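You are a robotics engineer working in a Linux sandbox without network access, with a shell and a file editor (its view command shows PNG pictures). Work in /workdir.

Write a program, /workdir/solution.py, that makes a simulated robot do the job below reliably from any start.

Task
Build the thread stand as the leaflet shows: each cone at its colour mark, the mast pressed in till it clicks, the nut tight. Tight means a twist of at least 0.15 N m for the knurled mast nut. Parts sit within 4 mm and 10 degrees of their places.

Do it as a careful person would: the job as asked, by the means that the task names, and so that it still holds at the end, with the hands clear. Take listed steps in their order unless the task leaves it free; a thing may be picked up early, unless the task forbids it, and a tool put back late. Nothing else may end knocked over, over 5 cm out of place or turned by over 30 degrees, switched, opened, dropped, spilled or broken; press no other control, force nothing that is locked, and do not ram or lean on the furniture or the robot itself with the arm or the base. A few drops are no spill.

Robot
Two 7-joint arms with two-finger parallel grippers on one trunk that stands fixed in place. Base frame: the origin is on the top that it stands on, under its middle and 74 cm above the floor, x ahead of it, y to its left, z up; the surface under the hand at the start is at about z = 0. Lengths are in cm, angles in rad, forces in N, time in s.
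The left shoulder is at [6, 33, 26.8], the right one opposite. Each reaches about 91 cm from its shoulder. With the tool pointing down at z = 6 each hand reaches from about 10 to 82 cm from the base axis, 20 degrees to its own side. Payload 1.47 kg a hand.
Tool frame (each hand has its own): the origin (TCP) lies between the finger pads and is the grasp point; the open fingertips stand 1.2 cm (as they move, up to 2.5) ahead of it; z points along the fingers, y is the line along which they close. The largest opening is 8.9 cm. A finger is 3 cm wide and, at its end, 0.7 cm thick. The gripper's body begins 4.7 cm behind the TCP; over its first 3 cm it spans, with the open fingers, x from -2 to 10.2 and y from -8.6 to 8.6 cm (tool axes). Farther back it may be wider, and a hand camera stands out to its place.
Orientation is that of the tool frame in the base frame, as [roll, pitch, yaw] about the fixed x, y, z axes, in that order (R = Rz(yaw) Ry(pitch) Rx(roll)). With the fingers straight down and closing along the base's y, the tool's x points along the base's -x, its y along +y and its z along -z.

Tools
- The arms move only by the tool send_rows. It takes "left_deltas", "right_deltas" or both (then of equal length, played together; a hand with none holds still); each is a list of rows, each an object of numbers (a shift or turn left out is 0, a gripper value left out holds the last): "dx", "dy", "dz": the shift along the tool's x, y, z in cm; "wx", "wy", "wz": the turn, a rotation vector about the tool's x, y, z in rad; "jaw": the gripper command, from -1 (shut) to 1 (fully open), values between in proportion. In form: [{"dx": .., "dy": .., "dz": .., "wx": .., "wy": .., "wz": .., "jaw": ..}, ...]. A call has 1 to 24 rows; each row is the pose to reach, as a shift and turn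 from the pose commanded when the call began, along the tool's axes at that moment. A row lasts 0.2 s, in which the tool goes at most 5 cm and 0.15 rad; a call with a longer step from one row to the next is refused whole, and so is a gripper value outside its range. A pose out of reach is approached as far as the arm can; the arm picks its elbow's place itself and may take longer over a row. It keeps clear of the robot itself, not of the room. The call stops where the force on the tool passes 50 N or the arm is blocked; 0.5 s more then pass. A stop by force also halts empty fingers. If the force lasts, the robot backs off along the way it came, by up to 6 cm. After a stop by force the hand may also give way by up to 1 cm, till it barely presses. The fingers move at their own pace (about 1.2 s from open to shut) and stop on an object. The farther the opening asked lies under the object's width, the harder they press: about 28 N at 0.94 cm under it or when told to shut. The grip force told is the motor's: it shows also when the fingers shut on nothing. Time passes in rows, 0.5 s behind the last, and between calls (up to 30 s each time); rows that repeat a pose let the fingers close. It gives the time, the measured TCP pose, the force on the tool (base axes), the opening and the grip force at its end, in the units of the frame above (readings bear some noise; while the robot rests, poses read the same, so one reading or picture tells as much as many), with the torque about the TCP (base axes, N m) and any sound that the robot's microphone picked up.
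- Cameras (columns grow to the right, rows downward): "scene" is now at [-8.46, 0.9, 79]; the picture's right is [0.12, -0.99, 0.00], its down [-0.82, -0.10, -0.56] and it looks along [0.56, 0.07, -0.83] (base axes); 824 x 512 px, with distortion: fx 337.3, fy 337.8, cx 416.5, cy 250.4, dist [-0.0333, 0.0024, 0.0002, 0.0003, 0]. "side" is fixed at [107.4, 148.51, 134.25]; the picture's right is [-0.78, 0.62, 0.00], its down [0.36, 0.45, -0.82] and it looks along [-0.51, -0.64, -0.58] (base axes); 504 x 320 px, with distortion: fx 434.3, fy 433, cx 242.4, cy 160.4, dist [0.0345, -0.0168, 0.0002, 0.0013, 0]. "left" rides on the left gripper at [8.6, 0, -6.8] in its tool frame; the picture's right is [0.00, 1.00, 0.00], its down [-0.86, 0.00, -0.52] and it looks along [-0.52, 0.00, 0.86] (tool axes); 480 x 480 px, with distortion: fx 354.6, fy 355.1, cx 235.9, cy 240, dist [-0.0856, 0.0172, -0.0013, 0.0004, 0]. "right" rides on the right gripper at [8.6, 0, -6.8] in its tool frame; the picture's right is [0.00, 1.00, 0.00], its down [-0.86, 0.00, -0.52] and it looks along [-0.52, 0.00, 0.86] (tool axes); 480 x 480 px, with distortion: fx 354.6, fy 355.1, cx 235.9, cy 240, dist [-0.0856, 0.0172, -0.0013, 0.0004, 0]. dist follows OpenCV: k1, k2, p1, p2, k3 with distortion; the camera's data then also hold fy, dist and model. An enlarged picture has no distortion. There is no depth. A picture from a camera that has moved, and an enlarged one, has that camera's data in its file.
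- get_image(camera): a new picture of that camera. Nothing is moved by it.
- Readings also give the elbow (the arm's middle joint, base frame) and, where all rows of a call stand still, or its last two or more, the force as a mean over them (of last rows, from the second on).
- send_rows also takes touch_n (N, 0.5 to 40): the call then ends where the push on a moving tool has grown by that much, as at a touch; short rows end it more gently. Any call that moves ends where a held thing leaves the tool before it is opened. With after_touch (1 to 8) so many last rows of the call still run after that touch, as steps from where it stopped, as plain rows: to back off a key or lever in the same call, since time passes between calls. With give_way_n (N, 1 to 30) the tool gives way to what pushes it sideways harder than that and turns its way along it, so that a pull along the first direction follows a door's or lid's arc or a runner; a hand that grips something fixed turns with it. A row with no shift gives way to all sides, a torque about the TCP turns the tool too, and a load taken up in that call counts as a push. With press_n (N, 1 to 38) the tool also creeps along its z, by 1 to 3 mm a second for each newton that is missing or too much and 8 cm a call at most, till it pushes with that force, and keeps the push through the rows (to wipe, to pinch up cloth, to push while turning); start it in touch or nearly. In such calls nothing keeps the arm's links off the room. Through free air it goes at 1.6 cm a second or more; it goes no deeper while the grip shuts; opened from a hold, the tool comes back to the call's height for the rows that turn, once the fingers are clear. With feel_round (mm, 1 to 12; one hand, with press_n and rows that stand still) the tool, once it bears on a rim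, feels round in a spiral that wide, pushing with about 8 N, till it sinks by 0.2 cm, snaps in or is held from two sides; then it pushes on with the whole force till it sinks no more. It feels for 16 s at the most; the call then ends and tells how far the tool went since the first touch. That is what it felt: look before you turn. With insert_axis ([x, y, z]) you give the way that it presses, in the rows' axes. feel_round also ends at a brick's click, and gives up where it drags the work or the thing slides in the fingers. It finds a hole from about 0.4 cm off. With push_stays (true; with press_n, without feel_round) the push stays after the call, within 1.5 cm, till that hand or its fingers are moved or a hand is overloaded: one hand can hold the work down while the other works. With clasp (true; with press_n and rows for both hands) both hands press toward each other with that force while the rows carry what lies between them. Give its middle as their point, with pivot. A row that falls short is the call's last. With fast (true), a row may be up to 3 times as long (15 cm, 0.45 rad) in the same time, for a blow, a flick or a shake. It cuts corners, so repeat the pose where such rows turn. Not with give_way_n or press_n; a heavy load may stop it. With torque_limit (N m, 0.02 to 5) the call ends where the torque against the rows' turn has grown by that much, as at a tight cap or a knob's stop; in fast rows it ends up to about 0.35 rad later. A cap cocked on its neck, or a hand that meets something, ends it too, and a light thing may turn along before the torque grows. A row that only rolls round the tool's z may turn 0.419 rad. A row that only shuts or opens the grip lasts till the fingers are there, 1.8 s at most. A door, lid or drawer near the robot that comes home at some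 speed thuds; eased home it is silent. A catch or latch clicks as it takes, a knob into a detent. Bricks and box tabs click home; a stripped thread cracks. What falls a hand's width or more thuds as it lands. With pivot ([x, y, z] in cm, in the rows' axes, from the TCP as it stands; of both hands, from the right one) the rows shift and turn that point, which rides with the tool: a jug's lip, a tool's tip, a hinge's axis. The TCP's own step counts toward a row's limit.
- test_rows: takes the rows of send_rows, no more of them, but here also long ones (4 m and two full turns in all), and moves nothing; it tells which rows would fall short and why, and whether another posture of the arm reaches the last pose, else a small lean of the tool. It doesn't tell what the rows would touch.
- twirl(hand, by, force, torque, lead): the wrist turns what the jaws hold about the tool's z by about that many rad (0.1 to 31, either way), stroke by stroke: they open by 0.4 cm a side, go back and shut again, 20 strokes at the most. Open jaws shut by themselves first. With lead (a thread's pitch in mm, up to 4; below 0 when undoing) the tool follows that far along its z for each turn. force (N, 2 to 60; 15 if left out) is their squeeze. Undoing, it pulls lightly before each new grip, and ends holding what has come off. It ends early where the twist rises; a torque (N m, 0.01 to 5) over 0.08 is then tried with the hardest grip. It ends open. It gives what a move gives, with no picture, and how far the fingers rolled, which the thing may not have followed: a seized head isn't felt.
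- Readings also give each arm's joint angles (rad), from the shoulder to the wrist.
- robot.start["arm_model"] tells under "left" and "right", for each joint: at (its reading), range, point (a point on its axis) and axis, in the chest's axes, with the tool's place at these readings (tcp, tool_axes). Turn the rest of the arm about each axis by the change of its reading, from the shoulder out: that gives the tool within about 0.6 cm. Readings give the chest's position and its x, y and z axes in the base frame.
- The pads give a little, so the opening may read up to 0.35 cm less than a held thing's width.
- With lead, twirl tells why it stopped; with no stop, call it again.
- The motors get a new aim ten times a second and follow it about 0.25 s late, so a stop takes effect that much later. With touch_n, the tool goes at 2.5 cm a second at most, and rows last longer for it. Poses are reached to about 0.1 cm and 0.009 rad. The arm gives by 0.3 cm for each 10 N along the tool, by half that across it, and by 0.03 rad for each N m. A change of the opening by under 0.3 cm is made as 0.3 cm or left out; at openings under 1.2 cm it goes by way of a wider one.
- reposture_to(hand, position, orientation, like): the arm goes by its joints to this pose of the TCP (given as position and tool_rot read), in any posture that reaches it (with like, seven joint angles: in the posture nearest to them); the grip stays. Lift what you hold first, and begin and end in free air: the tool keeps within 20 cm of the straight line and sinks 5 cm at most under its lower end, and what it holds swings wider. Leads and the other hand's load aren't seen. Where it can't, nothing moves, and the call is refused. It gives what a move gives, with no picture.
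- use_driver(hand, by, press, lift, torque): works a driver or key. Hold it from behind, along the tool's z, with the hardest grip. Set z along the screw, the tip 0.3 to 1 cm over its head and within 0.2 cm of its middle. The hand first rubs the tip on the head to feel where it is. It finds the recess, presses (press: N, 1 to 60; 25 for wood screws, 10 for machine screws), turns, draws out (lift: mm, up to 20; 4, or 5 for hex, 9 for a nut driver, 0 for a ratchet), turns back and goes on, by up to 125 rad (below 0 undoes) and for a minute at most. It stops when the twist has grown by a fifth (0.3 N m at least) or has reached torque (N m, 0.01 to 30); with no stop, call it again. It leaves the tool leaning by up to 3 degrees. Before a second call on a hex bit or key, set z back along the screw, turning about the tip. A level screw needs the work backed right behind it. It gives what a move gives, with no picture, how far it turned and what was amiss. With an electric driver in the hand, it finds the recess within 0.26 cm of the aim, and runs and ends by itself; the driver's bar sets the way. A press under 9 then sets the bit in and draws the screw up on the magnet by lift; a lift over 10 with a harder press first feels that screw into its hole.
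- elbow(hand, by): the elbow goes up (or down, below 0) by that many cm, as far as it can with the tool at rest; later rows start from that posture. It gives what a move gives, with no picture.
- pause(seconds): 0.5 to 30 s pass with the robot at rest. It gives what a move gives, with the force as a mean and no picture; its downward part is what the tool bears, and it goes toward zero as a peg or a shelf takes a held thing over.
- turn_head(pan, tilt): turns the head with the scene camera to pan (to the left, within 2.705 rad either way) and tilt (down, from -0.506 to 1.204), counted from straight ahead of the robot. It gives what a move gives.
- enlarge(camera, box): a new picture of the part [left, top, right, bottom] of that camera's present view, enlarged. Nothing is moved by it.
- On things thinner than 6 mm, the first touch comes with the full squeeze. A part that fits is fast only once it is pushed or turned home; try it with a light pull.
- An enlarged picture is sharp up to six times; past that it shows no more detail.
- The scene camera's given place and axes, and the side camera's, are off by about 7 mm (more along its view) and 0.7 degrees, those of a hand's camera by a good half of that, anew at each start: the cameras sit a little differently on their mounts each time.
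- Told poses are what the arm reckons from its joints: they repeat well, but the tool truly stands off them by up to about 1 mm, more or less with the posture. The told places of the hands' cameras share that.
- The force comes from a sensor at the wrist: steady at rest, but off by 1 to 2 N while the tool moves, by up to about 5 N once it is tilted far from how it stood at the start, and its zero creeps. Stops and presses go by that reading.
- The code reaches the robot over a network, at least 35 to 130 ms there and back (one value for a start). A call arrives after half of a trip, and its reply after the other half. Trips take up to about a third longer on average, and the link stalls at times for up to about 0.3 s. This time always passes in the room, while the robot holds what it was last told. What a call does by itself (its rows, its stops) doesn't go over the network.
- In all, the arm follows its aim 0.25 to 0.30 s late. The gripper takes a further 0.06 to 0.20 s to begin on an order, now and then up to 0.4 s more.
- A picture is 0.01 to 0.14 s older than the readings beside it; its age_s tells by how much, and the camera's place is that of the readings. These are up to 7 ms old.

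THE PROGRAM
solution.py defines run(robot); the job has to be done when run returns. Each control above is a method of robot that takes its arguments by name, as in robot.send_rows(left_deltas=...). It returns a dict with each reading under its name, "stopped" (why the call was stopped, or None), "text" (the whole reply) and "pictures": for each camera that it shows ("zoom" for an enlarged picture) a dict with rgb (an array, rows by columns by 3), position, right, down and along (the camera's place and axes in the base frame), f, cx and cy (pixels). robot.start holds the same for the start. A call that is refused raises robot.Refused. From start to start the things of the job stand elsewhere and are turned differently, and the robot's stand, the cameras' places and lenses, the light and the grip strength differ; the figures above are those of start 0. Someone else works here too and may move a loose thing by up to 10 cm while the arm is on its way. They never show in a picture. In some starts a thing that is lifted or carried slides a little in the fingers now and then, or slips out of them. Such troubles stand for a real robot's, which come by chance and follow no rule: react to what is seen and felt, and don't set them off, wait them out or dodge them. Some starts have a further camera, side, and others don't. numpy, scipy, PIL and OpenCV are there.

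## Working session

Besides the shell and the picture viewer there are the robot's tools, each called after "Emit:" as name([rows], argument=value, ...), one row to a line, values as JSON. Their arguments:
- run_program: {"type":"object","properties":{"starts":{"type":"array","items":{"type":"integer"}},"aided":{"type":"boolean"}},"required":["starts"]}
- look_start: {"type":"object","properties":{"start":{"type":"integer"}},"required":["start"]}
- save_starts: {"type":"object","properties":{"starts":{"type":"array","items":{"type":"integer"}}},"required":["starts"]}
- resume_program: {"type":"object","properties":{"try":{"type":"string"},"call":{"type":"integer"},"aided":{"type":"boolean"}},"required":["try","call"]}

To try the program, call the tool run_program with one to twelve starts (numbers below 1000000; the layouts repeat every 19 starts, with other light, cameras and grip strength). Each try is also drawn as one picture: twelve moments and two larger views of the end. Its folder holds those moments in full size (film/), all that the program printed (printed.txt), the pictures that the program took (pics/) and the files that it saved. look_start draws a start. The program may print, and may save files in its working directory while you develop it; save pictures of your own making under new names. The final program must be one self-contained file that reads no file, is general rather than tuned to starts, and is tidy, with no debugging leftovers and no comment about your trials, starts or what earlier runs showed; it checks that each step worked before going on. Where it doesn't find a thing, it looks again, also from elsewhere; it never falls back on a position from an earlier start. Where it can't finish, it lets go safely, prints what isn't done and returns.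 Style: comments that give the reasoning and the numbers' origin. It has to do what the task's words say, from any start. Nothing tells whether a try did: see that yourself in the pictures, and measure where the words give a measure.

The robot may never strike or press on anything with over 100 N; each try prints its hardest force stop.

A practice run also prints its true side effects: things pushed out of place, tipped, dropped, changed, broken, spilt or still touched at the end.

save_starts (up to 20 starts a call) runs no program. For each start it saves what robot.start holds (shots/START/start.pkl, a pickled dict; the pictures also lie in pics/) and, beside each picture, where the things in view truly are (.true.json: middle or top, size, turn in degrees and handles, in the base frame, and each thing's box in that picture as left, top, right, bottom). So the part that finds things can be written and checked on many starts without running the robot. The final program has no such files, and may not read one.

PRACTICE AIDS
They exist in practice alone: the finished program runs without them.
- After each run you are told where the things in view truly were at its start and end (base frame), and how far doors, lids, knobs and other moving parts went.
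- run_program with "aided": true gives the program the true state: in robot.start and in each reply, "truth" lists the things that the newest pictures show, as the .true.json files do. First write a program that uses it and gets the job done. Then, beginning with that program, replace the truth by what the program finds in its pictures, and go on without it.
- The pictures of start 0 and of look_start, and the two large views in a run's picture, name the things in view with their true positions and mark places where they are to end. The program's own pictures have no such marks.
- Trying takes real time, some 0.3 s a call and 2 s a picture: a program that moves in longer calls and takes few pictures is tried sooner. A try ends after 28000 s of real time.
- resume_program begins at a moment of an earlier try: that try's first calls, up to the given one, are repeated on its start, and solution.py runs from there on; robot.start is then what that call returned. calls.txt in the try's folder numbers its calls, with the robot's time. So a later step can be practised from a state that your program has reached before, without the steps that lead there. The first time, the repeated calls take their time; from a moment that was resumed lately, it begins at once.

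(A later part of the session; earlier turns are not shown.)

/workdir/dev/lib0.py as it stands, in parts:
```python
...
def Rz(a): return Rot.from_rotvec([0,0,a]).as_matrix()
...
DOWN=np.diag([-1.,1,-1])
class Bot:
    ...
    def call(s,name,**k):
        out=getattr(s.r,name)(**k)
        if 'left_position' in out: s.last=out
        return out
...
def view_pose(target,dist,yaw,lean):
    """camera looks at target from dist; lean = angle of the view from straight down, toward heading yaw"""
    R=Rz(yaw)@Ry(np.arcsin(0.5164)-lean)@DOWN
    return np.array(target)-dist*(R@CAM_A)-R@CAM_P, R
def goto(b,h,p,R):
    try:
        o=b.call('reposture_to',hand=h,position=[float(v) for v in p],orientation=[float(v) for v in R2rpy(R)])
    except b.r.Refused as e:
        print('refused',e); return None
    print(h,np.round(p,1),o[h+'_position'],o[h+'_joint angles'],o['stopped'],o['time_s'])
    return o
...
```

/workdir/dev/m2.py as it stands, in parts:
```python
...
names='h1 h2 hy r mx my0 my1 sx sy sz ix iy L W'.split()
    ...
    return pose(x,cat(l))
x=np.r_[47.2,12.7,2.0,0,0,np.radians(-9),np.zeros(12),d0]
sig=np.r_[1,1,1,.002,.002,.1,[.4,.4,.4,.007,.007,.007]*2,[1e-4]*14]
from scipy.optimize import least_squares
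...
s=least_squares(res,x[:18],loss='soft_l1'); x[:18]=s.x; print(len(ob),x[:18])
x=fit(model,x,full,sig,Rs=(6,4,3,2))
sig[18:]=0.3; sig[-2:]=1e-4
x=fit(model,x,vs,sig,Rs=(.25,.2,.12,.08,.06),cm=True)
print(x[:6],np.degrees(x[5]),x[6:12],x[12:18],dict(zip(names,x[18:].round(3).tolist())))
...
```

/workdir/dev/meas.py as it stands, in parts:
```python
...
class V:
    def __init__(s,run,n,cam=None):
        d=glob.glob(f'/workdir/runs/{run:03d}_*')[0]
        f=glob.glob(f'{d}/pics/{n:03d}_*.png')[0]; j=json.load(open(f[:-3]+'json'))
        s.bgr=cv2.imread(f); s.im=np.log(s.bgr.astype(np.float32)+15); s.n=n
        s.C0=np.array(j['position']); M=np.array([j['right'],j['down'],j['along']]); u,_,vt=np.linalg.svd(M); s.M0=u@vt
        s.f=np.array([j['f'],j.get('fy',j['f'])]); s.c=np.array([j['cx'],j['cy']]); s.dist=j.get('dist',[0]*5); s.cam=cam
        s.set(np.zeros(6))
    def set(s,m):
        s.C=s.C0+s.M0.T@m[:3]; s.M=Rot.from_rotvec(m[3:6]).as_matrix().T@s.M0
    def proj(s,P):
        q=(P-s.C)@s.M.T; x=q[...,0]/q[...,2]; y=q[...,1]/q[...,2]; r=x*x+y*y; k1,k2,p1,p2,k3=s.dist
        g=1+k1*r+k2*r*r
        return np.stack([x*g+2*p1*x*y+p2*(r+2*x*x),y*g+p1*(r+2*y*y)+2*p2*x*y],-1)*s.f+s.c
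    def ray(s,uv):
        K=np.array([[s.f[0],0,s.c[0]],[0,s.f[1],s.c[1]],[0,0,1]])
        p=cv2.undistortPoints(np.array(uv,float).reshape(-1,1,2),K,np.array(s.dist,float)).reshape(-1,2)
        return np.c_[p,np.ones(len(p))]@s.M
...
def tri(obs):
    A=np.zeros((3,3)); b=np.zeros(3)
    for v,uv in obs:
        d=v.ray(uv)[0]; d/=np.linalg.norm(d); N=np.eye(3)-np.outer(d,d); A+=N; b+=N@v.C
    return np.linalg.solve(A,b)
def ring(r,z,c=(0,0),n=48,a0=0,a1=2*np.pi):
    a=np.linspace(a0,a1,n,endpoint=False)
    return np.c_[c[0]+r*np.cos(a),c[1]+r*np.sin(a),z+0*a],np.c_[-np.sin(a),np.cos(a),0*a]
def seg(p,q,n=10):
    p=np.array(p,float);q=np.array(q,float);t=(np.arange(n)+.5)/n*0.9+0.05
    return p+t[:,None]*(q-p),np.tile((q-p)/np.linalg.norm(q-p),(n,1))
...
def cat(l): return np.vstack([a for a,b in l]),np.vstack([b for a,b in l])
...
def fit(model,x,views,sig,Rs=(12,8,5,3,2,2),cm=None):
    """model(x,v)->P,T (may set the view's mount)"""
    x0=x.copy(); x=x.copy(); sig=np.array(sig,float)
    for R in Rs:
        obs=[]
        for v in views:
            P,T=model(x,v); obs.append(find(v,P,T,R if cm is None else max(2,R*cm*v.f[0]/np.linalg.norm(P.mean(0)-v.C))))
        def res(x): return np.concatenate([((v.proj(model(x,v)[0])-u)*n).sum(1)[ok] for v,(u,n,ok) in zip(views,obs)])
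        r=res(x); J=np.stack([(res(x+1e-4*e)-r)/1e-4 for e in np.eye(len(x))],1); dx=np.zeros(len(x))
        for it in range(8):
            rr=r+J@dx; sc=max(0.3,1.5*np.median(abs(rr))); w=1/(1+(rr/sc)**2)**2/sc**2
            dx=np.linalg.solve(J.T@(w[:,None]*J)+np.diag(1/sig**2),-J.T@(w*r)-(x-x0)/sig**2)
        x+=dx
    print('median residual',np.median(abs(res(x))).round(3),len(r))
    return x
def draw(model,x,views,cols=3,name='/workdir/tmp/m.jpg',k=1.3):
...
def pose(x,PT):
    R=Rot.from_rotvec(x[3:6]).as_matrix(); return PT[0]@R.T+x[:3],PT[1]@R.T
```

View /workdir/tmp/m.jpg

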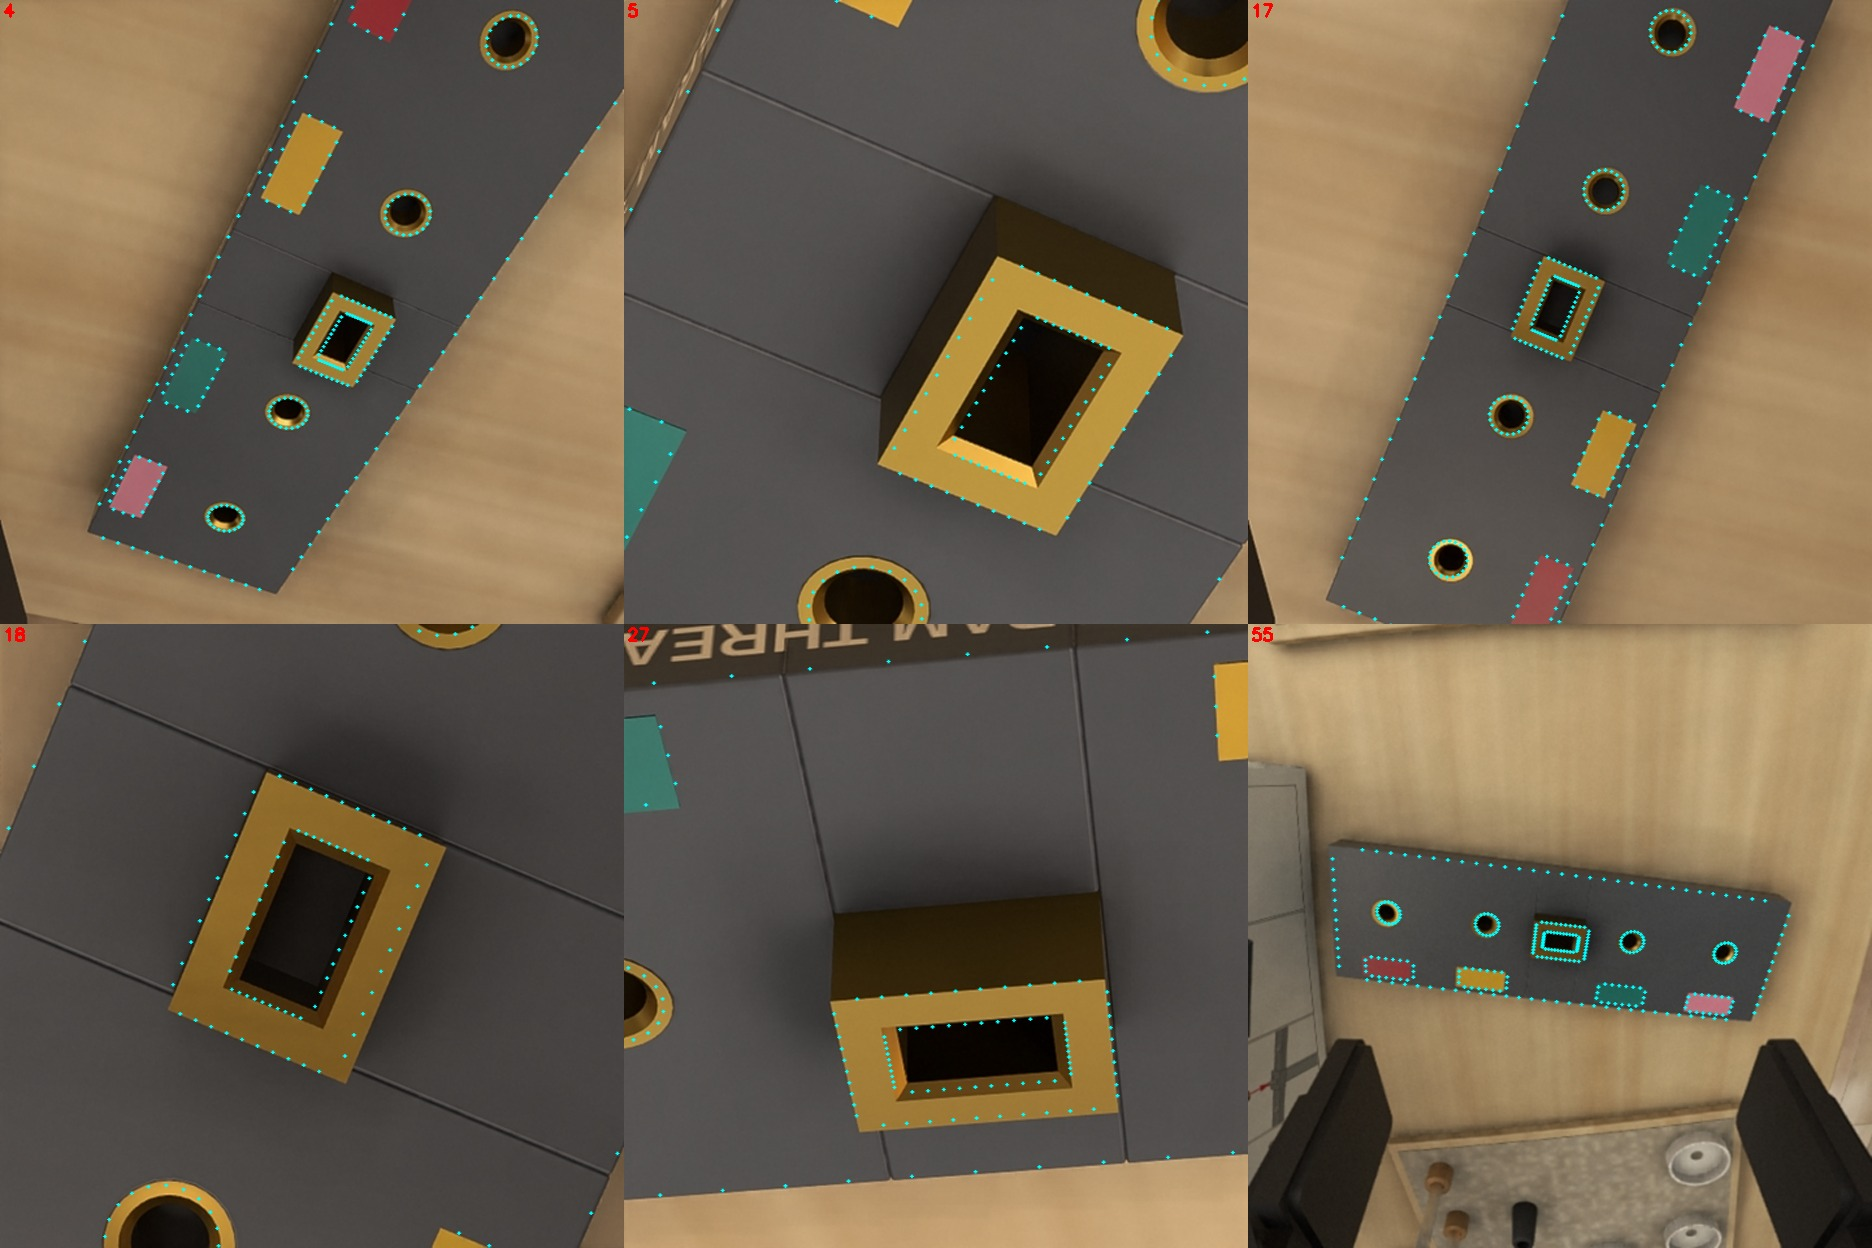

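```bash
cd /workdir/dev; sed -i 's/^d0=.*/d0=[4.7,11,0.5,0.9,1.6,-2.8,-4.0,1.6,1.2,1.5,1.1,0.67,14.5,4.5]/; s/Rs=(.25,.2,.12,.08,.06)/Rs=(.3,.3,.25,.2,.2,.12,.08,.06)/' m2.py; sed -i 's/^x=fit(model,x,full,sig,Rs=(6,4,3,2))/x=fit(model,x,full,sig,Rs=(8,8,6,6,4,3,2))/' m2.py; python3 m2.py
```

```text
20 [47.248 12.759  2.141 -0.    -0.    -0.16  -0.162  0.07   0.17  -0.003 -0.009  0.003 -0.118 -0.242 -0.145 -0.001  0.    -0.003]
median residual 0.485 2813
median residual 0.357 5170
[47.313 12.768  1.873 -0.001 -0.002 -0.161] -9.203776055092892 [-0.35  -0.219  0.161 -0.008 -0.003  0.004] [-0.136 -0.452  0.308 -0.002  0.001 -0.002] {'h1': 4.714, 'h2': 11.025, 'hy': 0.496, 'r': 0.87, 'mx': 1.617, 'my0': -2.699, 'my1': -4.146, 'sx': 1.611, 'sy': 1.224, 'sz': 1.389, 'ix': 1.079, 'iy': 0.641, 'L': 14.5, 'W': 4.5}
3 shift mm [-0.05 -0.04] med px 0.32 | 4 shift mm [-0.13 -0.23] med px 0.37 | 5 shift mm [-0.3  -0.11] med px 0.41 | 8 shift mm [0.18 0.16] med px 0.29 | 9 shift mm [-0.06  0.06] med px 0.3 | 10 shift mm [ 0.04 -0.02] med px 0.41 | 12 shift mm [0.26 0.02] med px 0.32 | 13 shift mm [ 0.02 -0.12] med px 0.18 | 14 shift mm [-0.09 -0.27] med px 0.26 | 16 shift mm [0.   0.61] med px 0.26 | 17 shift mm [-0.02 -0.03] med px 0.19 | 18 shift mm [-0.08 -0.21] med px 0.58 | 21 shift mm [0.14 0.35] med px 0.24 | 22 shift mm [-0.04  0.09] med px 0.32 | 23 shift mm [-0.11  0.09] med px 0.38 | 25 shift mm [ 0.28 -0.24] med px 0.37 | 26 shift mm [ 0.03 -0.36] med px 0.64 | 27 shift mm [ 0.03 -0.59] med px 0.38 | 53 shift mm [0.28 1.29] med px 0.28 | 55 shift mm [1.09 0.64] med px 0.6 | 57 shift mm [-0.1  -0.08] med px 0.34 | 60 shift mm [-0.92 -0.16] med px 0.44 | 
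```

```bash
cd /workdir/dev; cat > m3.py <<'EOF'
from meas import *
np.set_printoptions(precision=2,suppress=True,linewidth=150)
def reg(a,b):
    A=V(4,a);B=V(4,b)
    g=np.stack(np.meshgrid(np.arange(480.),np.arange(480.)),-1).reshape(-1,2)
    u=A.proj(B.C+30*B.ray(g)).reshape(480,480,2).astype(np.float32)
    w=cv2.remap(A.bgr,u[...,0],u[...,1],cv2.INTER_CUBIC).astype(np.float32).mean(2)
    k=B.f[0]/A.f[0]
    z=cv2.GaussianBlur(B.bgr.astype(np.float32).mean(2),(0,0),0.5*k)
    W=np.eye(2,3,dtype=np.float32)
    cc,W=cv2.findTransformECC(z,w,W,cv2.MOTION_AFFINE,(3,100,1e-6),None,1)
    print(a,b,'k %.2f'%k,'shift in A px',(W@[240,240,1]-240)/k,'scale',(np.diag(W)-1)*1000,'cam diff',B.C-A.C,B.c)
for a,b in [(3,4),(3,5),(4,5),(8,9),(8,10),(16,17),(16,18),(17,18),(21,22),(25,26),(62,63),(62,64),(62,66),(69,70),(69,71),(69,73),(75,76),(82,83)]: reg(a,b)
EOF
python3 m3.py; cat ../runs/004*/pics/01[678]*.json
```

```text
3 4 k 1.80 shift in A px [-0.18 -0.23] scale [ 0.21 -0.56] cam diff [0. 0. 0.] [239.9 239.3]
3 5 k 5.32 shift in A px [-0.37 -0.31] scale [ 3.83 -0.95] cam diff [0. 0. 0.] [239.4 239.7]
4 5 k 2.95 shift in A px [-0.26 -0.19] scale [ 0.85 -0.3 ] cam diff [0. 0. 0.] [239.4 239.7]
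8 9 k 1.80 shift in A px [-0.31 -0.32] scale [0.95 0.65] cam diff [ 0.01  0.   -0.01] [239.9 239.3]
8 10 k 5.32 shift in A px [-0.52 -0.45] scale [-1.34  3.16] cam diff [ 0.01  0.   -0.01] [239.4 239.7]
16 17 k 1.80 shift in A px [-0.08 -0.85] scale [ 5.43 -3.71] cam diff [ 0.03 -0.07  0.02] [239.9 239.3]
16 18 k 5.32 shift in A px [-0.07 -1.15] scale [0.75 0.38] cam diff [ 0.01 -0.04  0.02] [239.4 239.7]
17 18 k 2.95 shift in A px [-0.14 -0.33] scale [1.22 0.51] cam diff [-0.02  0.03  0.  ] [239.4 239.7]
21 22 k 1.80 shift in A px [-0.21 -0.2 ] scale [ 0.33 -0.07] cam diff [0. 0. 0.] [239.9 239.3]
25 26 k 1.80 shift in A px [-0.21 -0.18] scale [-0.11  0.09] cam diff [0.01 0.   0.01] [239.9 239.3]
62 63 k 1.45 shift in A px [-0.1  -0.05] scale [ 0.1  -0.19] cam diff [0. 0. 0.] [240.  239.3]
62 64 k 3.87 shift in A px [-0.3  -0.28] scale [-1.96  0.81] cam diff [-0.01  0.    0.  ] [673.6 239.4]
62 66 k 3.88 shift in A px [-0.23 -0.26] scale [0.92 1.63] cam diff [-0.01  0.    0.01] [-194.7  239.2]
69 70 k 1.45 shift in A px [0.19 0.2 ] scale [-0.38 -3.05] cam diff [-0.05  0.    0.  ] [240.  239.3]
69 71 k 3.87 shift in A px [0.38 0.16] scale [-3.27 -4.48] cam diff [-0.04  0.    0.  ] [673.6 239.4]
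69 73 k 3.88 shift in A px [-0.22  0.41] scale [-1.55 -1.8 ] cam diff [0.01 0.   0.01] [-194.7  239.2]
75 76 k 1.45 shift in A px [-0.09 -0.11] scale [ 0.5  -0.21] cam diff [ 0.01 -0.02  0.  ] [240.  239.3]
82 83 k 1.45 shift in A px [-0.15 -0.25] scale [ 0.35 -0.01] cam diff [-0.01  0.    0.  ] [240.  239.3]
{"position": [50.37, 13.47, 33.82], "right": [0.2391, -0.971, -0.0004], "down": [-0.9663, -0.238, 0.0983], "along": [-0.0955, -0.0231, -0.9952], "f": 354.6, "cx": 235.9, "cy": 240.0, "fy": 355.1, "dist": [-0.0856, 0.0172, -0.0013, 0.0004, 0], "model": "radial", "age_s": 0.025}{"position": [50.4, 13.4, 33.84], "right": [0.2386, -0.9712, -0.0006], "down": [-0.9664, -0.2375, 0.0985], "along": [-0.0959, -0.023, -0.9951], "f": 639.0, "cx": 239.9, "cy": 239.3, "age_s": 0.025}{"position": [50.38, 13.43, 33.84], "right": [0.2393, -0.971, -0.0007], "down": [-0.9662, -0.2382, 0.0986], "along": [-0.096, -0.023, -0.9951], "f": 1885.6, "cx": 239.4, "cy": 239.7, "age_s": 0.026}
```

View /workdir/tmp/m.jpg

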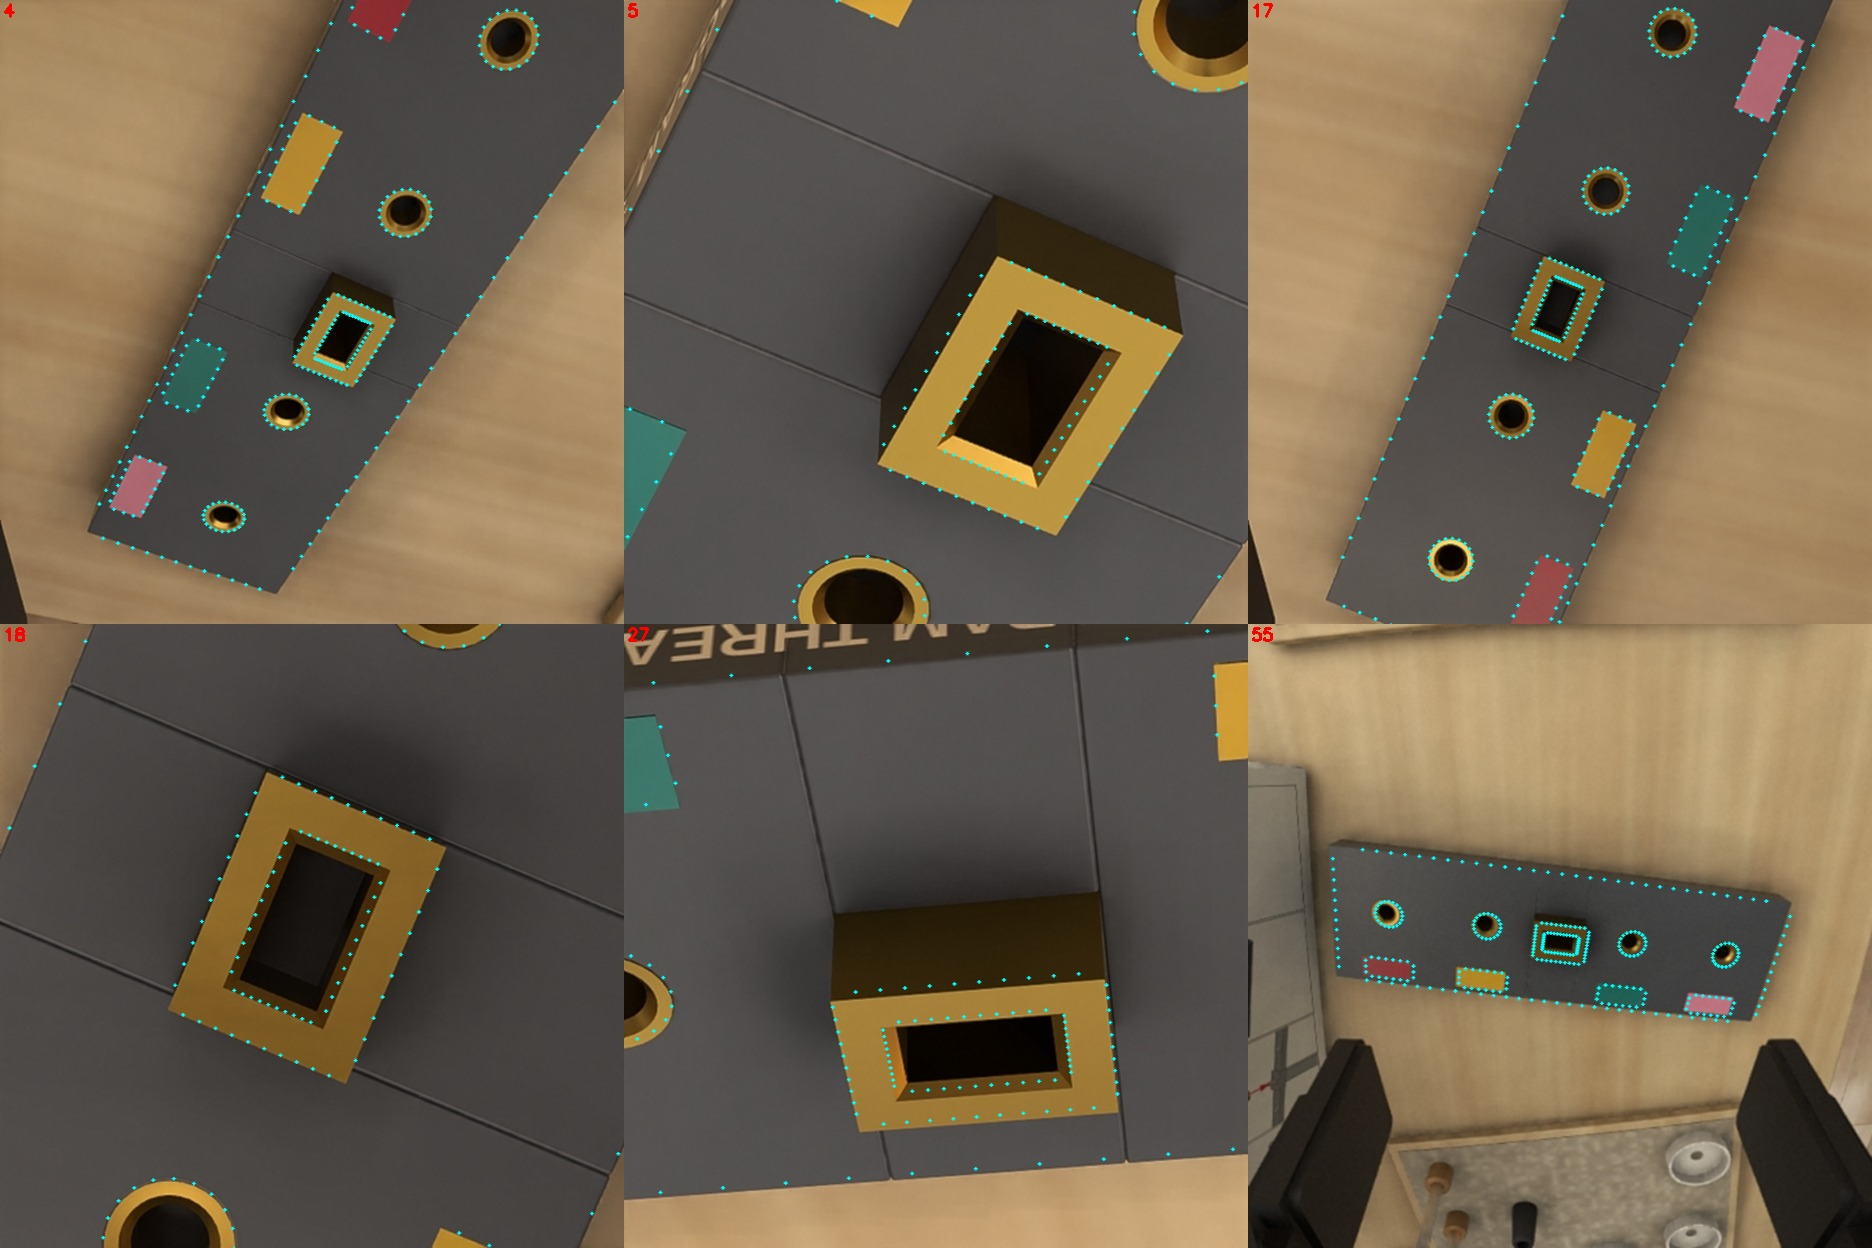

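```bash
cd /workdir/dev; sed -i "s/s.c=np.array(\[j\['cx'\],j\['cy'\]\])/s.c=np.array([j['cx'],j['cy']])-0.5/" meas.py
sed -i 's/^d0=.*/d0=[4.7,11,0.5,0.87,1.6,-2.8,-4.1,1.6,1.2,1.6,1.1,0.67,14.5,4.5]/; s/^x=np.r_\[47.2,12.7,2.0/x=np.r_[47.2,12.7,1.9/' m2.py; sed -i 's/sc=max(0.3,1.5\*np.median(abs(rr))); w=1\/(1+(rr\/sc)\*\*2)\*\*2\/sc\*\*2/sc=max(0.5,2*np.median(abs(rr))); w=1\/(1+(rr\/sc)**2)\/sc**2/' meas.py; sed -i 's/sig\[-2:\]=1e-4/sig[-2:]=0.1/' m2.py; python3 m2.py; echo; cat > m4.py <<'EOF'
from meas import *
np.set_printoptions(precision=2,suppress=True,linewidth=150)
x=np.load('cal4.npy')
def W(n,c=0):
    v=V(4,n); v.set(x[6+6*c:12+6*c]); return v
a,b,c=W(5),W(18),W(27)
k=1.3
def p(u,v,col,row): return [(u-624*col+.5)/k-.5,(v-624*row+.5)/k-.5]
R=Rot.from_rotvec(x[3:6]).as_matrix()
def show(n,obs): P=tri(obs); print(n,P,(P-x[:3])@R)
show('sock top',[(a,p(997,257,1,0)),(b,p(347,1083,0,1)),(c,p(1105,980,1,1))])
show('sock top',[(a,p(878,463,1,0)),(b,p(446,848,0,1)),(c,p(831,1001,1,1))])
show('sock foot',[(a,p(995,196,1,0)),(c,p(1100,892,1,1))])
show('sock foot',[(a,p(880,398,1,0)),(c,p(835,914,1,1))])
EOF
python3 m4.py
```

```text
20 [47.25  12.759  2.133 -0.    -0.    -0.16  -0.184  0.041  0.178 -0.003 -0.009  0.003 -0.152 -0.277 -0.135 -0.     0.    -0.003]
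median residual 0.524 2950
median residual 0.335 5172
[47.283 12.763  2.016 -0.001 -0.004 -0.155] -8.894547291878363 [-0.484 -0.161 -0.672 -0.007 -0.001 -0.   ] [-0.34  -0.36  -0.653 -0.     0.006 -0.005] {'h1': 4.815, 'h2': 11.266, 'hy': 0.508, 'r': 0.883, 'mx': 1.653, 'my0': -2.757, 'my1': -4.233, 'sx': 1.653, 'sy': 1.24, 'sz': 1.437, 'ix': 1.097, 'iy': 0.687, 'L': 14.823, 'W': 4.611}
3 shift mm [-0.02 -0.14] med px 0.36 | 4 shift mm [-0.01 -0.18] med px 0.3 | 5 shift mm [-0.05  0.04] med px 0.29 | 8 shift mm [-0.05 -0.04] med px 0.32 | 9 shift mm [-0.05 -0.01] med px 0.27 | 10 shift mm [0.11 0.09] med px 0.4 | 12 shift mm [-0.09  0.02] med px 0.41 | 13 shift mm [-0.1 -0.1] med px 0.2 | 14 shift mm [-0.08 -0.04] med px 0.37 | 16 shift mm [-0.14  0.43] med px 0.25 | 17 shift mm [-0.05  0.02] med px 0.17 | 18 shift mm [ 0.15 -0.06] med px 0.33 | 21 shift mm [0.25 0.39] med px 0.44 | 22 shift mm [0.2  0.25] med px 0.56 | 23 shift mm [0.02 0.35] med px 1.18 | 25 shift mm [ 0.48 -0.17] med px 0.41 | 26 shift mm [ 0.33 -0.18] med px 0.61 | 27 shift mm [ 0.35 -0.13] med px 0.64 | 53 shift mm [0.17 0.85] med px 0.48 | 55 shift mm [0.95 0.35] med px 0.58 | 57 shift mm [-0.1 -0.2] med px 0.58 | 60 shift mm [-0.74 -0.32] med px 0.45 | 
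sock top [45.56 12.3   3.46] [-1.63 -0.73  1.45]
sock top [48.8  11.8   3.44] [ 1.65 -0.72  1.42]
sock foot [45.58 12.32  1.97] [-1.62 -0.7  -0.04]
sock foot [48.83 11.82  1.96] [ 1.67 -0.7  -0.06]
```

```bash
cd /workdir/dev; sed -i 's/^d0=.*/d0=[4.7,11,0.5,0.86,1.6,-2.7,-4.1,1.62,1.22,1.5,1.07,0.67,14.5,4.5]/; s/^x=np.r_\[47.2,12.7,1.9/x=np.r_[47.2,12.7,2.0/; s/sig\[-2:\]=0.1/sig[18:]=1e-4; sig[2]=1e-4; x[2]=2.0/; s/^sig=np.r_\[1,1,1,.002,.002/sig=np.r_[1,1,1e-4,1e-5,1e-5/' m2.py;  python3 m2.py; echo; cat > m5.py <<'EOF'
from meas import *
np.set_printoptions(precision=2,suppress=True,linewidth=150)
cal=np.load('cal4.npy')
def W(n,c=0):
    v=V(4,n); v.set(cal[6+6*c:12+6*c]); return v
def L(n): return W(n,1)
def flank(v,x,r0,z0,r1,z1,n=8):
    c=v.C-x[:3]; c=Rot.from_rotvec(x[3:6]).as_matrix().T@c; k=(r1-r0)/(z1-z0); rho=np.hypot(c[0],c[1]); q=np.clip((r0+k*(c[2]-z0))/rho,-1,1)
    a=np.arctan2(c[1],c[0]); l=[]
    for s in (1,-1):
        b=a+s*np.arccos(q); l.append(seg([r0*np.cos(b),r0*np.sin(b),z0],[r1*np.cos(b),r1*np.sin(b),z1],n))
    return cat(l)
def near(v,x,r,z,far=False):
    c=v.C-x[:3]; a=np.arctan2(c[1],c[0])+(np.pi if far else 0); return ring(r,z,n=16,a0=a-1.2,a1=a+1.35)
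def show(name,model,x,views,free,names,Rs=(.25,.2,.15,.1,.08,.06)):
    x=fit(model,np.array(x,float),views,free,Rs=Rs,cm=True); print(name,x[:6],dict(zip(names.split(),x[6:].round(3).tolist()))); draw(model,x,views,cols=len(views),name=f'/workdir/tmp/f_{name}.jpg',k=1); return x
e=1e-4
def saucer(x,v):
    ro,ri,rh,zf=x[6:]
    return pose(x,cat([ring(ro,1.2),ring(ri,1.2),ring(rh,zf,n=20),near(v,x,ro,0)]))
show('saucer',saucer,[51.4,-22.1,1.2,0,0,0,2.6,2.38,.56,.25],[W(38),W(42)],[.3,.3,.1,e,e,e,.1,.1,.1,.1],'ro ri rh zf')
def holder(x,v):
    r0,r1,rh=x[6:]
    return pose(x,cat([ring(r1,3.4),ring(rh,3.4),near(v,x,r0,0)]))
show('holder',holder,[43.5,-14.5,1.2,0,0,0,1.2,.88,.56],[W(35),W(32)],[.3,.3,.1,e,e,e,.1,.1,.1],'r0 r1 rh')
def cup(x,v):
    r,h,ri,rt=x[6:]
    return pose(x,cat([near(v,x,r,h),near(v,x,r,0),flank(v,x,r,0,r,h),flank(v,x,.5,3,.5,8.8),ring(rt,9,n=16)]))
show('cup',cup,[37.2,-15.5,1.2,0,0,0,1.2,1.6,.6,.4],[W(31),W(32)],[.3,.3,.1,e,e,e,.1,.3,.1,.1],'r h ri rt')
def cone(x,v):
    r0,z0,r1,z1,rt,ri,zf=x[6:]
    l=[ring(rt,8.2),ring(ri,8.2),near(v,x,r1,z1)]
    if v.n!=89: l+=[flank(v,x,r0,z0,r1,z1,16),near(v,x,r0,z0),near(v,x,2.15,zf),near(v,x,2.15,0),near(v,x,rt,z1)]
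    return pose(x,cat(l))
show('cone',cone,[36.1,37.9,1.2,0,0,0,2.1,.7,1.5,7.6,.8,.55,.3],[L(89),L(93)],[.3,.3,.1,e,e,e,.1,.3,.1,.3,.1,.1,.2],'r0 z0 r1 z1 rt ri zf',Rs=(.4,.3,.2,.15,.1,.08,.06))
print('nut top',tri([(L(96),(332,294)),(L(99),(386,331))]),tri([(L(96),(332,294)),(L(83),(394,158))]))
print('eyelets',[tri([(L(a),p),(L(b),q)]) for a,p,b,q in [(64,(180,181),71,(105,194)),(65,(30,128),71,(435,151)),(66,(32,56),73,(91,78)),(63,(433,152),83,(112,138))]])
print('stud tip',tri([(L(64),(288,427)),(L(71),(278,386))]))
print('mast foot top corners',tri([(L(66),(268,244)),(L(73),(324,260))]),tri([(L(66),(278,322)),(L(73),(319,322))]))
print('mast shoulder top',tri([(L(64),(382,374)),(L(71),(370,360))]),tri([(L(64),(394,452)),(L(71),(390,417))]))
print('tenon top',tri([(L(64),(342,393)),(L(71),(330,371))]),tri([(L(64),(350,446)),(L(71),(342,410))]))
print('bar end',tri([(L(64),(120,149)),(L(71),(28,163))]),tri([(L(64),(135,230)),(L(71),(70,236))]))
print('hub',[tri([(L(65),p),(L(72),q)]) for p,q in [((177,48),(168,77)),((310,26),(334,56)),((325,130),(347,158)),((193,152),(190,181))]])
print('hubhole',[tri([(L(65),p),(L(72),q)]) for p,q in [((218,71),(220,104)),((278,63),(295,95)),((286,106),(299,135)),((226,114),(227,145))]])
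print('rest',tri([(L(64),(356,46)),(L(71),(283,37))]),tri([(L(64),(402,41)),(L(71),(347,29))]))
EOF
python3 m5.py; python3 -c "
import cv2,numpy as np
a=[cv2.imread(f'/workdir/tmp/f_{n}.jpg') for n in 'saucer holder cup cone'.split()]
cv2.imwrite('/workdir/tmp/m.jpg',np.vstack([np.hstack(a[:2]),np.hstack(a[2:])]))"
```

```text
20 [47.272 12.759  2.    -0.    -0.    -0.16  -0.212 -0.037  0.244 -0.004 -0.009  0.004 -0.156 -0.337 -0.046 -0.     0.    -0.003]
median residual 0.417 2967
median residual 0.487 5177
[47.285 12.753  2.    -0.    -0.    -0.165] -9.434141319058392 [-0.32   0.036  0.017 -0.001 -0.005  0.009] [-0.191 -0.219  0.156  0.004  0.001  0.003] {'h1': 4.7, 'h2': 11.0, 'hy': 0.5, 'r': 0.86, 'mx': 1.6, 'my0': -2.7, 'my1': -4.1, 'sx': 1.62, 'sy': 1.22, 'sz': 1.5, 'ix': 1.07, 'iy': 0.67, 'L': 14.5, 'W': 4.5}
3 shift mm [-0.08 -0.16] med px 0.44 | 4 shift mm [-0.1  -0.14] med px 0.41 | 5 shift mm [-0.15  0.18] med px 0.75 | 8 shift mm [-0.11 -0.11] med px 0.43 | 9 shift mm [0.03 0.03] med px 0.35 | 10 shift mm [0.07 0.15] med px 0.69 | 12 shift mm [-0.15 -0.14] med px 0.5 | 13 shift mm [-0.15 -0.23] med px 0.21 | 14 shift mm [-0.08 -0.08] med px 0.55 | 16 shift mm [-0.09  0.32] med px 0.4 | 17 shift mm [-0.08  0.  ] med px 0.41 | 18 shift mm [ 0.21 -0.16] med px 0.63 | 21 shift mm [0.27 0.33] med px 0.43 | 22 shift mm [0.19 0.22] med px 0.64 | 23 shift mm [-0.07  0.37] med px 1.58 | 25 shift mm [ 0.28 -0.24] med px 0.49 | 26 shift mm [ 0.29 -0.19] med px 0.83 | 27 shift mm [0.28 0.  ] med px 1.23 | 53 shift mm [0.21 1.19] med px 0.48 | 55 shift mm [0.82 0.46] med px 0.63 | 57 shift mm [-0.03 -0.05] med px 0.64 | 60 shift mm [-0.69 -0.37] med px 0.53 | 
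median residual 0.372 168
saucer [ 51.47 -22.05   1.22   0.    -0.     0.  ] {'ro': 2.6, 'ri': 2.369, 'rh': 0.55, 'zf': 0.262}
median residual 0.229 208
holder [ 43.54 -14.4    1.13   0.    -0.     0.  ] {'r0': 1.209, 'r1': 0.85, 'rh': 0.551}
median residual 0.292 129
cup [ 37.31 -15.39   1.17  -0.    -0.     0.  ] {'r': 1.091, 'h': 1.595, 'ri': 0.6, 'rt': 0.364}
median residual 0.331 309
cone [36.01 37.99  1.18 -0.   -0.    0.  ] {'r0': 2.16, 'z0': 0.736, 'r1': 1.555, 'z1': 7.481, 'rt': 0.599, 'ri': 0.598, 'zf': 0.278}
nut top [45.54 34.    3.18] [45.48 34.06  3.16]
eyelets [array([57.19, 55.44,  3.09]), array([57.34, 49.07,  3.22]), array([57.55, 39.66,  3.17]), array([57.71, 33.32,  3.11])]
stud tip [51.52 54.07  2.8 ]
mast foot top corners [52.82 35.27  3.35] [51.12 35.23  3.3 ]
mast shoulder top [52.42 51.72  3.27] [50.71 51.75  3.28]
tenon top [52.13 52.68  3.16] [50.97 52.73  3.18]
bar end [58.06 56.6   3.05] [56.28 56.58  3.03]
hub [array([58.52, 45.76,  3.35]), array([58.55, 42.96,  3.4 ]), array([56.38, 42.95,  3.34]), array([56.34, 45.75,  3.41])]
hubhole [array([57.91, 44.98,  3.44]), array([57.89, 43.71,  3.42]), array([57.  , 43.71,  3.34]), array([57.02, 44.97,  3.41])]
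rest [59.59 51.36  2.39] [59.54 50.29  2.3 ]
```

View /workdir/tmp/m.jpg

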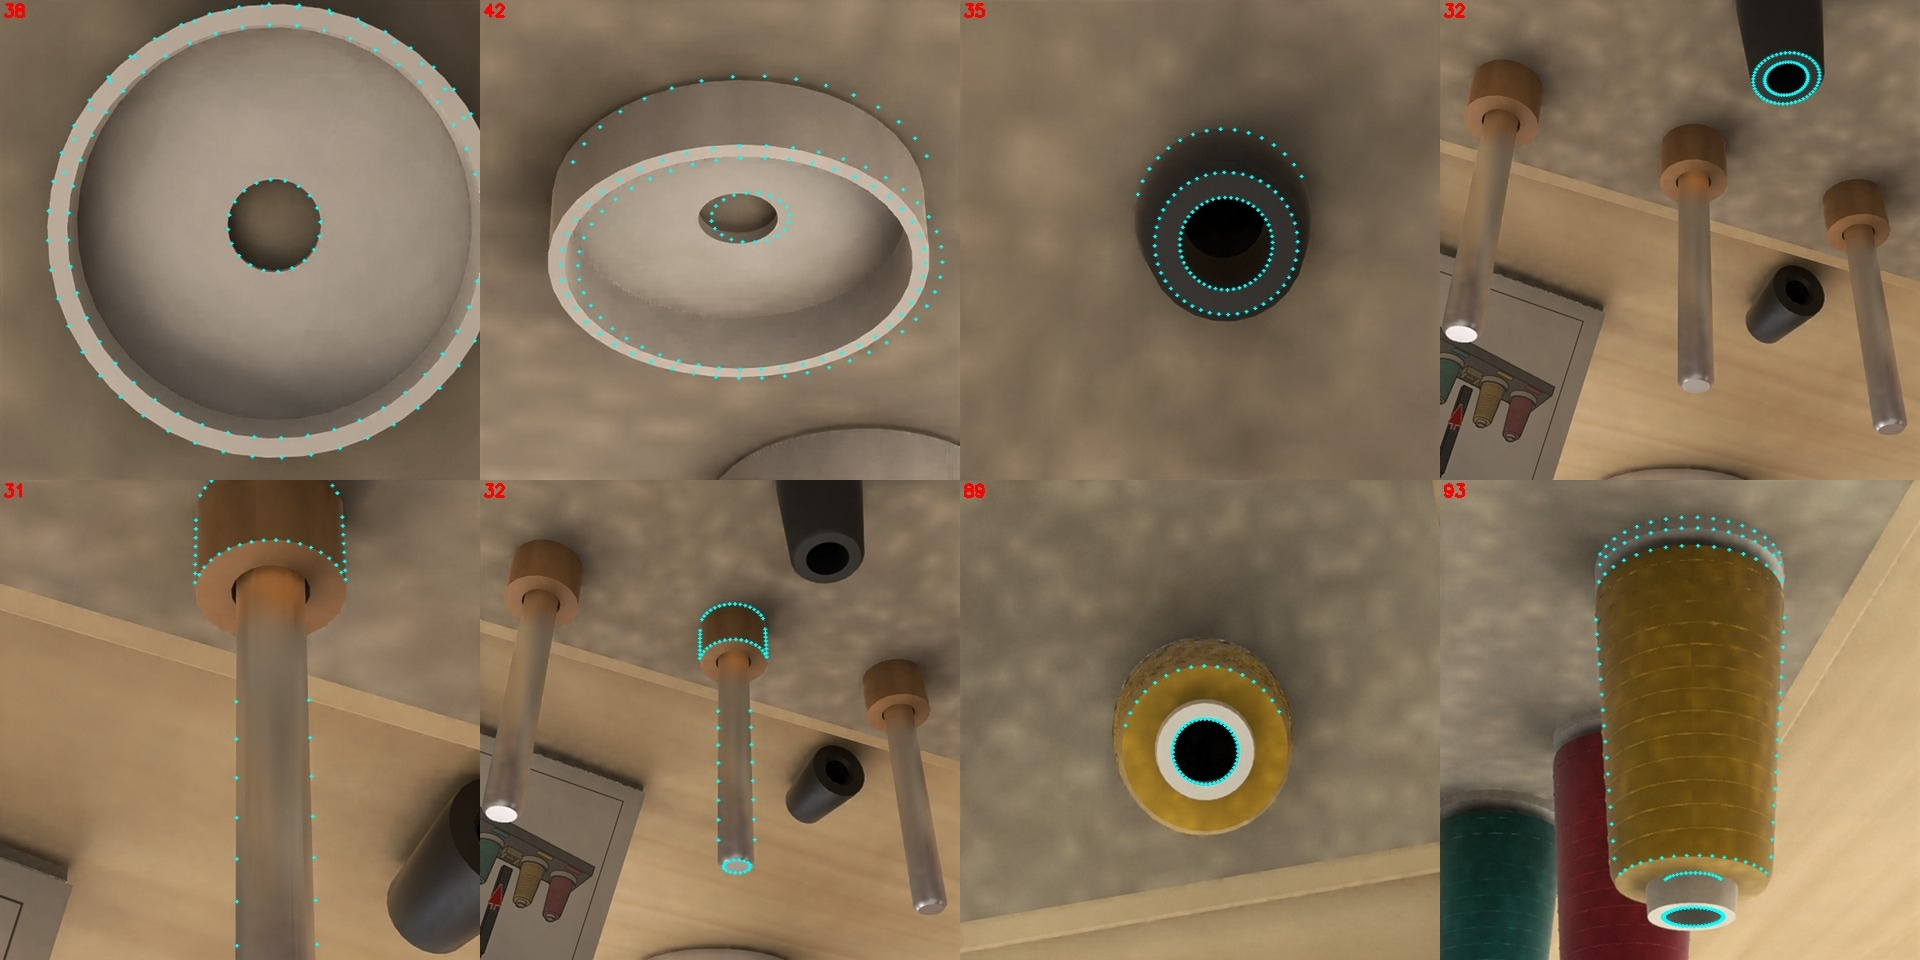

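```bash
cd /workdir
python3 - <<'EOF'
import pickle,numpy as np
from scipy.spatial.transform import Rotation as Rot
np.set_printoptions(precision=3,suppress=True,linewidth=150)
for st in (0,14):
  d=pickle.load(open(f'/workdir/shots/{st}/start.pkl','rb'))
  for h in ('left','right'):
    m=d['arm_model'][h]; P=np.array(m['point']); A=np.array(m['axis']); t=np.array(m['tcp']); T=np.array(m['tool_axes']).T
    for i in range(7):
        R=Rot.from_rotvec(-A[i]/np.linalg.norm(A[i])*m['at'][i]).as_matrix(); p=P[i].copy()
        P[i:]=(P[i:]-p)@R.T+p; A[i+1:]=A[i+1:]@R.T; t=R@(t-p)+p; T=R@T
    print(st,h,P.round(2).tolist(),A.round(2).tolist(),t,T.round(3).tolist(), np.array(m['at'])-d[h+'_joint angles'])
EOF
```

```text
0 left [[6.0, 33.0, 0.0], [6.0, 33.0, 0.0], [6.0, 33.01, 29.3], [11.25, 33.0, 29.3], [3.5, 33.0, 63.55], [3.5, 33.0, 63.55], [-4.1, 33.0, 73.25]] [[0.0, 0.0, -1.0], [-0.0, 1.0, 0.0], [0.0, -0.0, -1.0], [-0.0, 1.0, -0.0], [0.0, -0.0, -1.0], [-0.0, 1.0, -0.0], [0.0, -0.0, -1.0]] [-4.109 33.008 88.23 ] [[-1.0, 0.0, -0.0], [-0.0, -1.0, 0.0], [-0.0, 0.0, 1.0]] [-0.001 -0.001 -0.    -0.001 -0.001 -0.001  0.   ]
0 right [[6.0, -33.0, 0.0], [6.0, -33.0, 0.0], [6.01, -33.0, 29.31], [11.25, -33.0, 29.3], [3.5, -33.0, 63.56], [3.5, -33.0, 63.56], [-4.1, -32.99, 73.25]] [[0.0, 0.0, 1.0], [-0.0, 1.0, 0.0], [0.0, 0.0, 1.0], [-0.0, 1.0, -0.0], [-0.0, 0.0, 1.0], [-0.0, 1.0, -0.0], [0.0, -0.0, 1.0]] [ -4.099 -32.991  88.232] [[-1.0, -0.0, 0.0], [0.0, -1.0, -0.0], [0.0, -0.0, 1.0]] [ 0.001  0.    -0.    -0.    -0.001 -0.    -0.001]
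14 left [[6.0, 33.0, 0.0], [6.0, 33.0, 0.0], [6.01, 33.0, 29.3], [11.25, 33.0, 29.3], [3.5, 33.0, 63.54], [3.5, 33.0, 63.54], [-4.1, 33.01, 73.24]] [[0.0, 0.0, -1.0], [0.0, 1.0, 0.0], [0.0, 0.0, -1.0], [0.0, 1.0, -0.0], [0.0, -0.0, -1.0], [0.0, 1.0, -0.0], [0.0, -0.0, -1.0]] [-4.109 33.002 88.217] [[-1.0, 0.0, -0.0], [0.0, -1.0, 0.0], [-0.0, 0.0, 1.0]] [-0.001  0.     0.001 -0.     0.001  0.    -0.   ]
14 right [[6.0, -33.0, 0.0], [6.0, -33.0, 0.0], [6.0, -33.0, 29.31], [11.26, -33.0, 29.3], [3.5, -32.99, 63.55], [3.5, -32.99, 63.55], [-4.1, -32.99, 73.25]] [[0.0, 0.0, 1.0], [-0.0, 1.0, 0.0], [0.0, 0.0, 1.0], [-0.0, 1.0, -0.0], [-0.0, 0.0, 1.0], [-0.0, 1.0, 0.0], [-0.0, -0.0, 1.0]] [ -4.097 -32.99   88.231] [[-1.0, 0.0, -0.0], [-0.0, -1.0, -0.0], [-0.0, -0.0, 1.0]] [-0.    -0.001 -0.001 -0.     0.    -0.001 -0.001]
```

```bash
cd /workdir; cat dev/lib0.py > solution.py; cat >> solution.py <<'EOF'

def run(robot):
    b=Bot(robot)
    def jaw(h,w):
        o=b.call('send_rows',**{h+'_deltas':[{'jaw':w}]*2}); o=b.call('pause',seconds=1.0); print('jaw',w,o[h+'_gripper_width'],o[h+'_grip_force'],o[h+'_position'],o[h+'_tool_rot'],o[h+'_joint angles'],o['left_joint angles'])
    def cam(t,d):
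        p,R=view_pose(t,d,-np.pi/2,np.pi/2); goto(b,'left',p,R); b.call('pause',seconds=0.6)
    goto(b,'right',[48,-5,22],Rz(np.pi)@DOWN)
    cam([48,-5,36],48)
    for w in (1,-0.5):
        jaw('right',w); b.call('get_image',camera='left'); b.call('enlarge',camera='left',box=[126,220,346,440])
    b.call('get_image',camera='scene');b.call('get_image',camera='side')
    goto(b,'right',[48,-5,22],Rz(-np.pi/2)@DOWN)
    for w in (1,0.2,-0.5,-0.75,-1):
        jaw('right',w); b.call('enlarge',camera='left',box=[126,220,346,440])
        if w in (1,-0.5): b.call('get_image',camera='left'); b.call('get_image',camera='right')
    jaw('right',-0.5)
    cam([48,-5,22],35)
    b.call('enlarge',camera='left',box=[176,160,296,280])
    goto(b,'right',[48,-5,22],Rz(np.pi)@DOWN); jaw('right',-0.5)
    b.call('enlarge',camera='left',box=[176,160,296,280])
    b.call('get_image',camera='scene')
EOF
```

```text
(no output)
```

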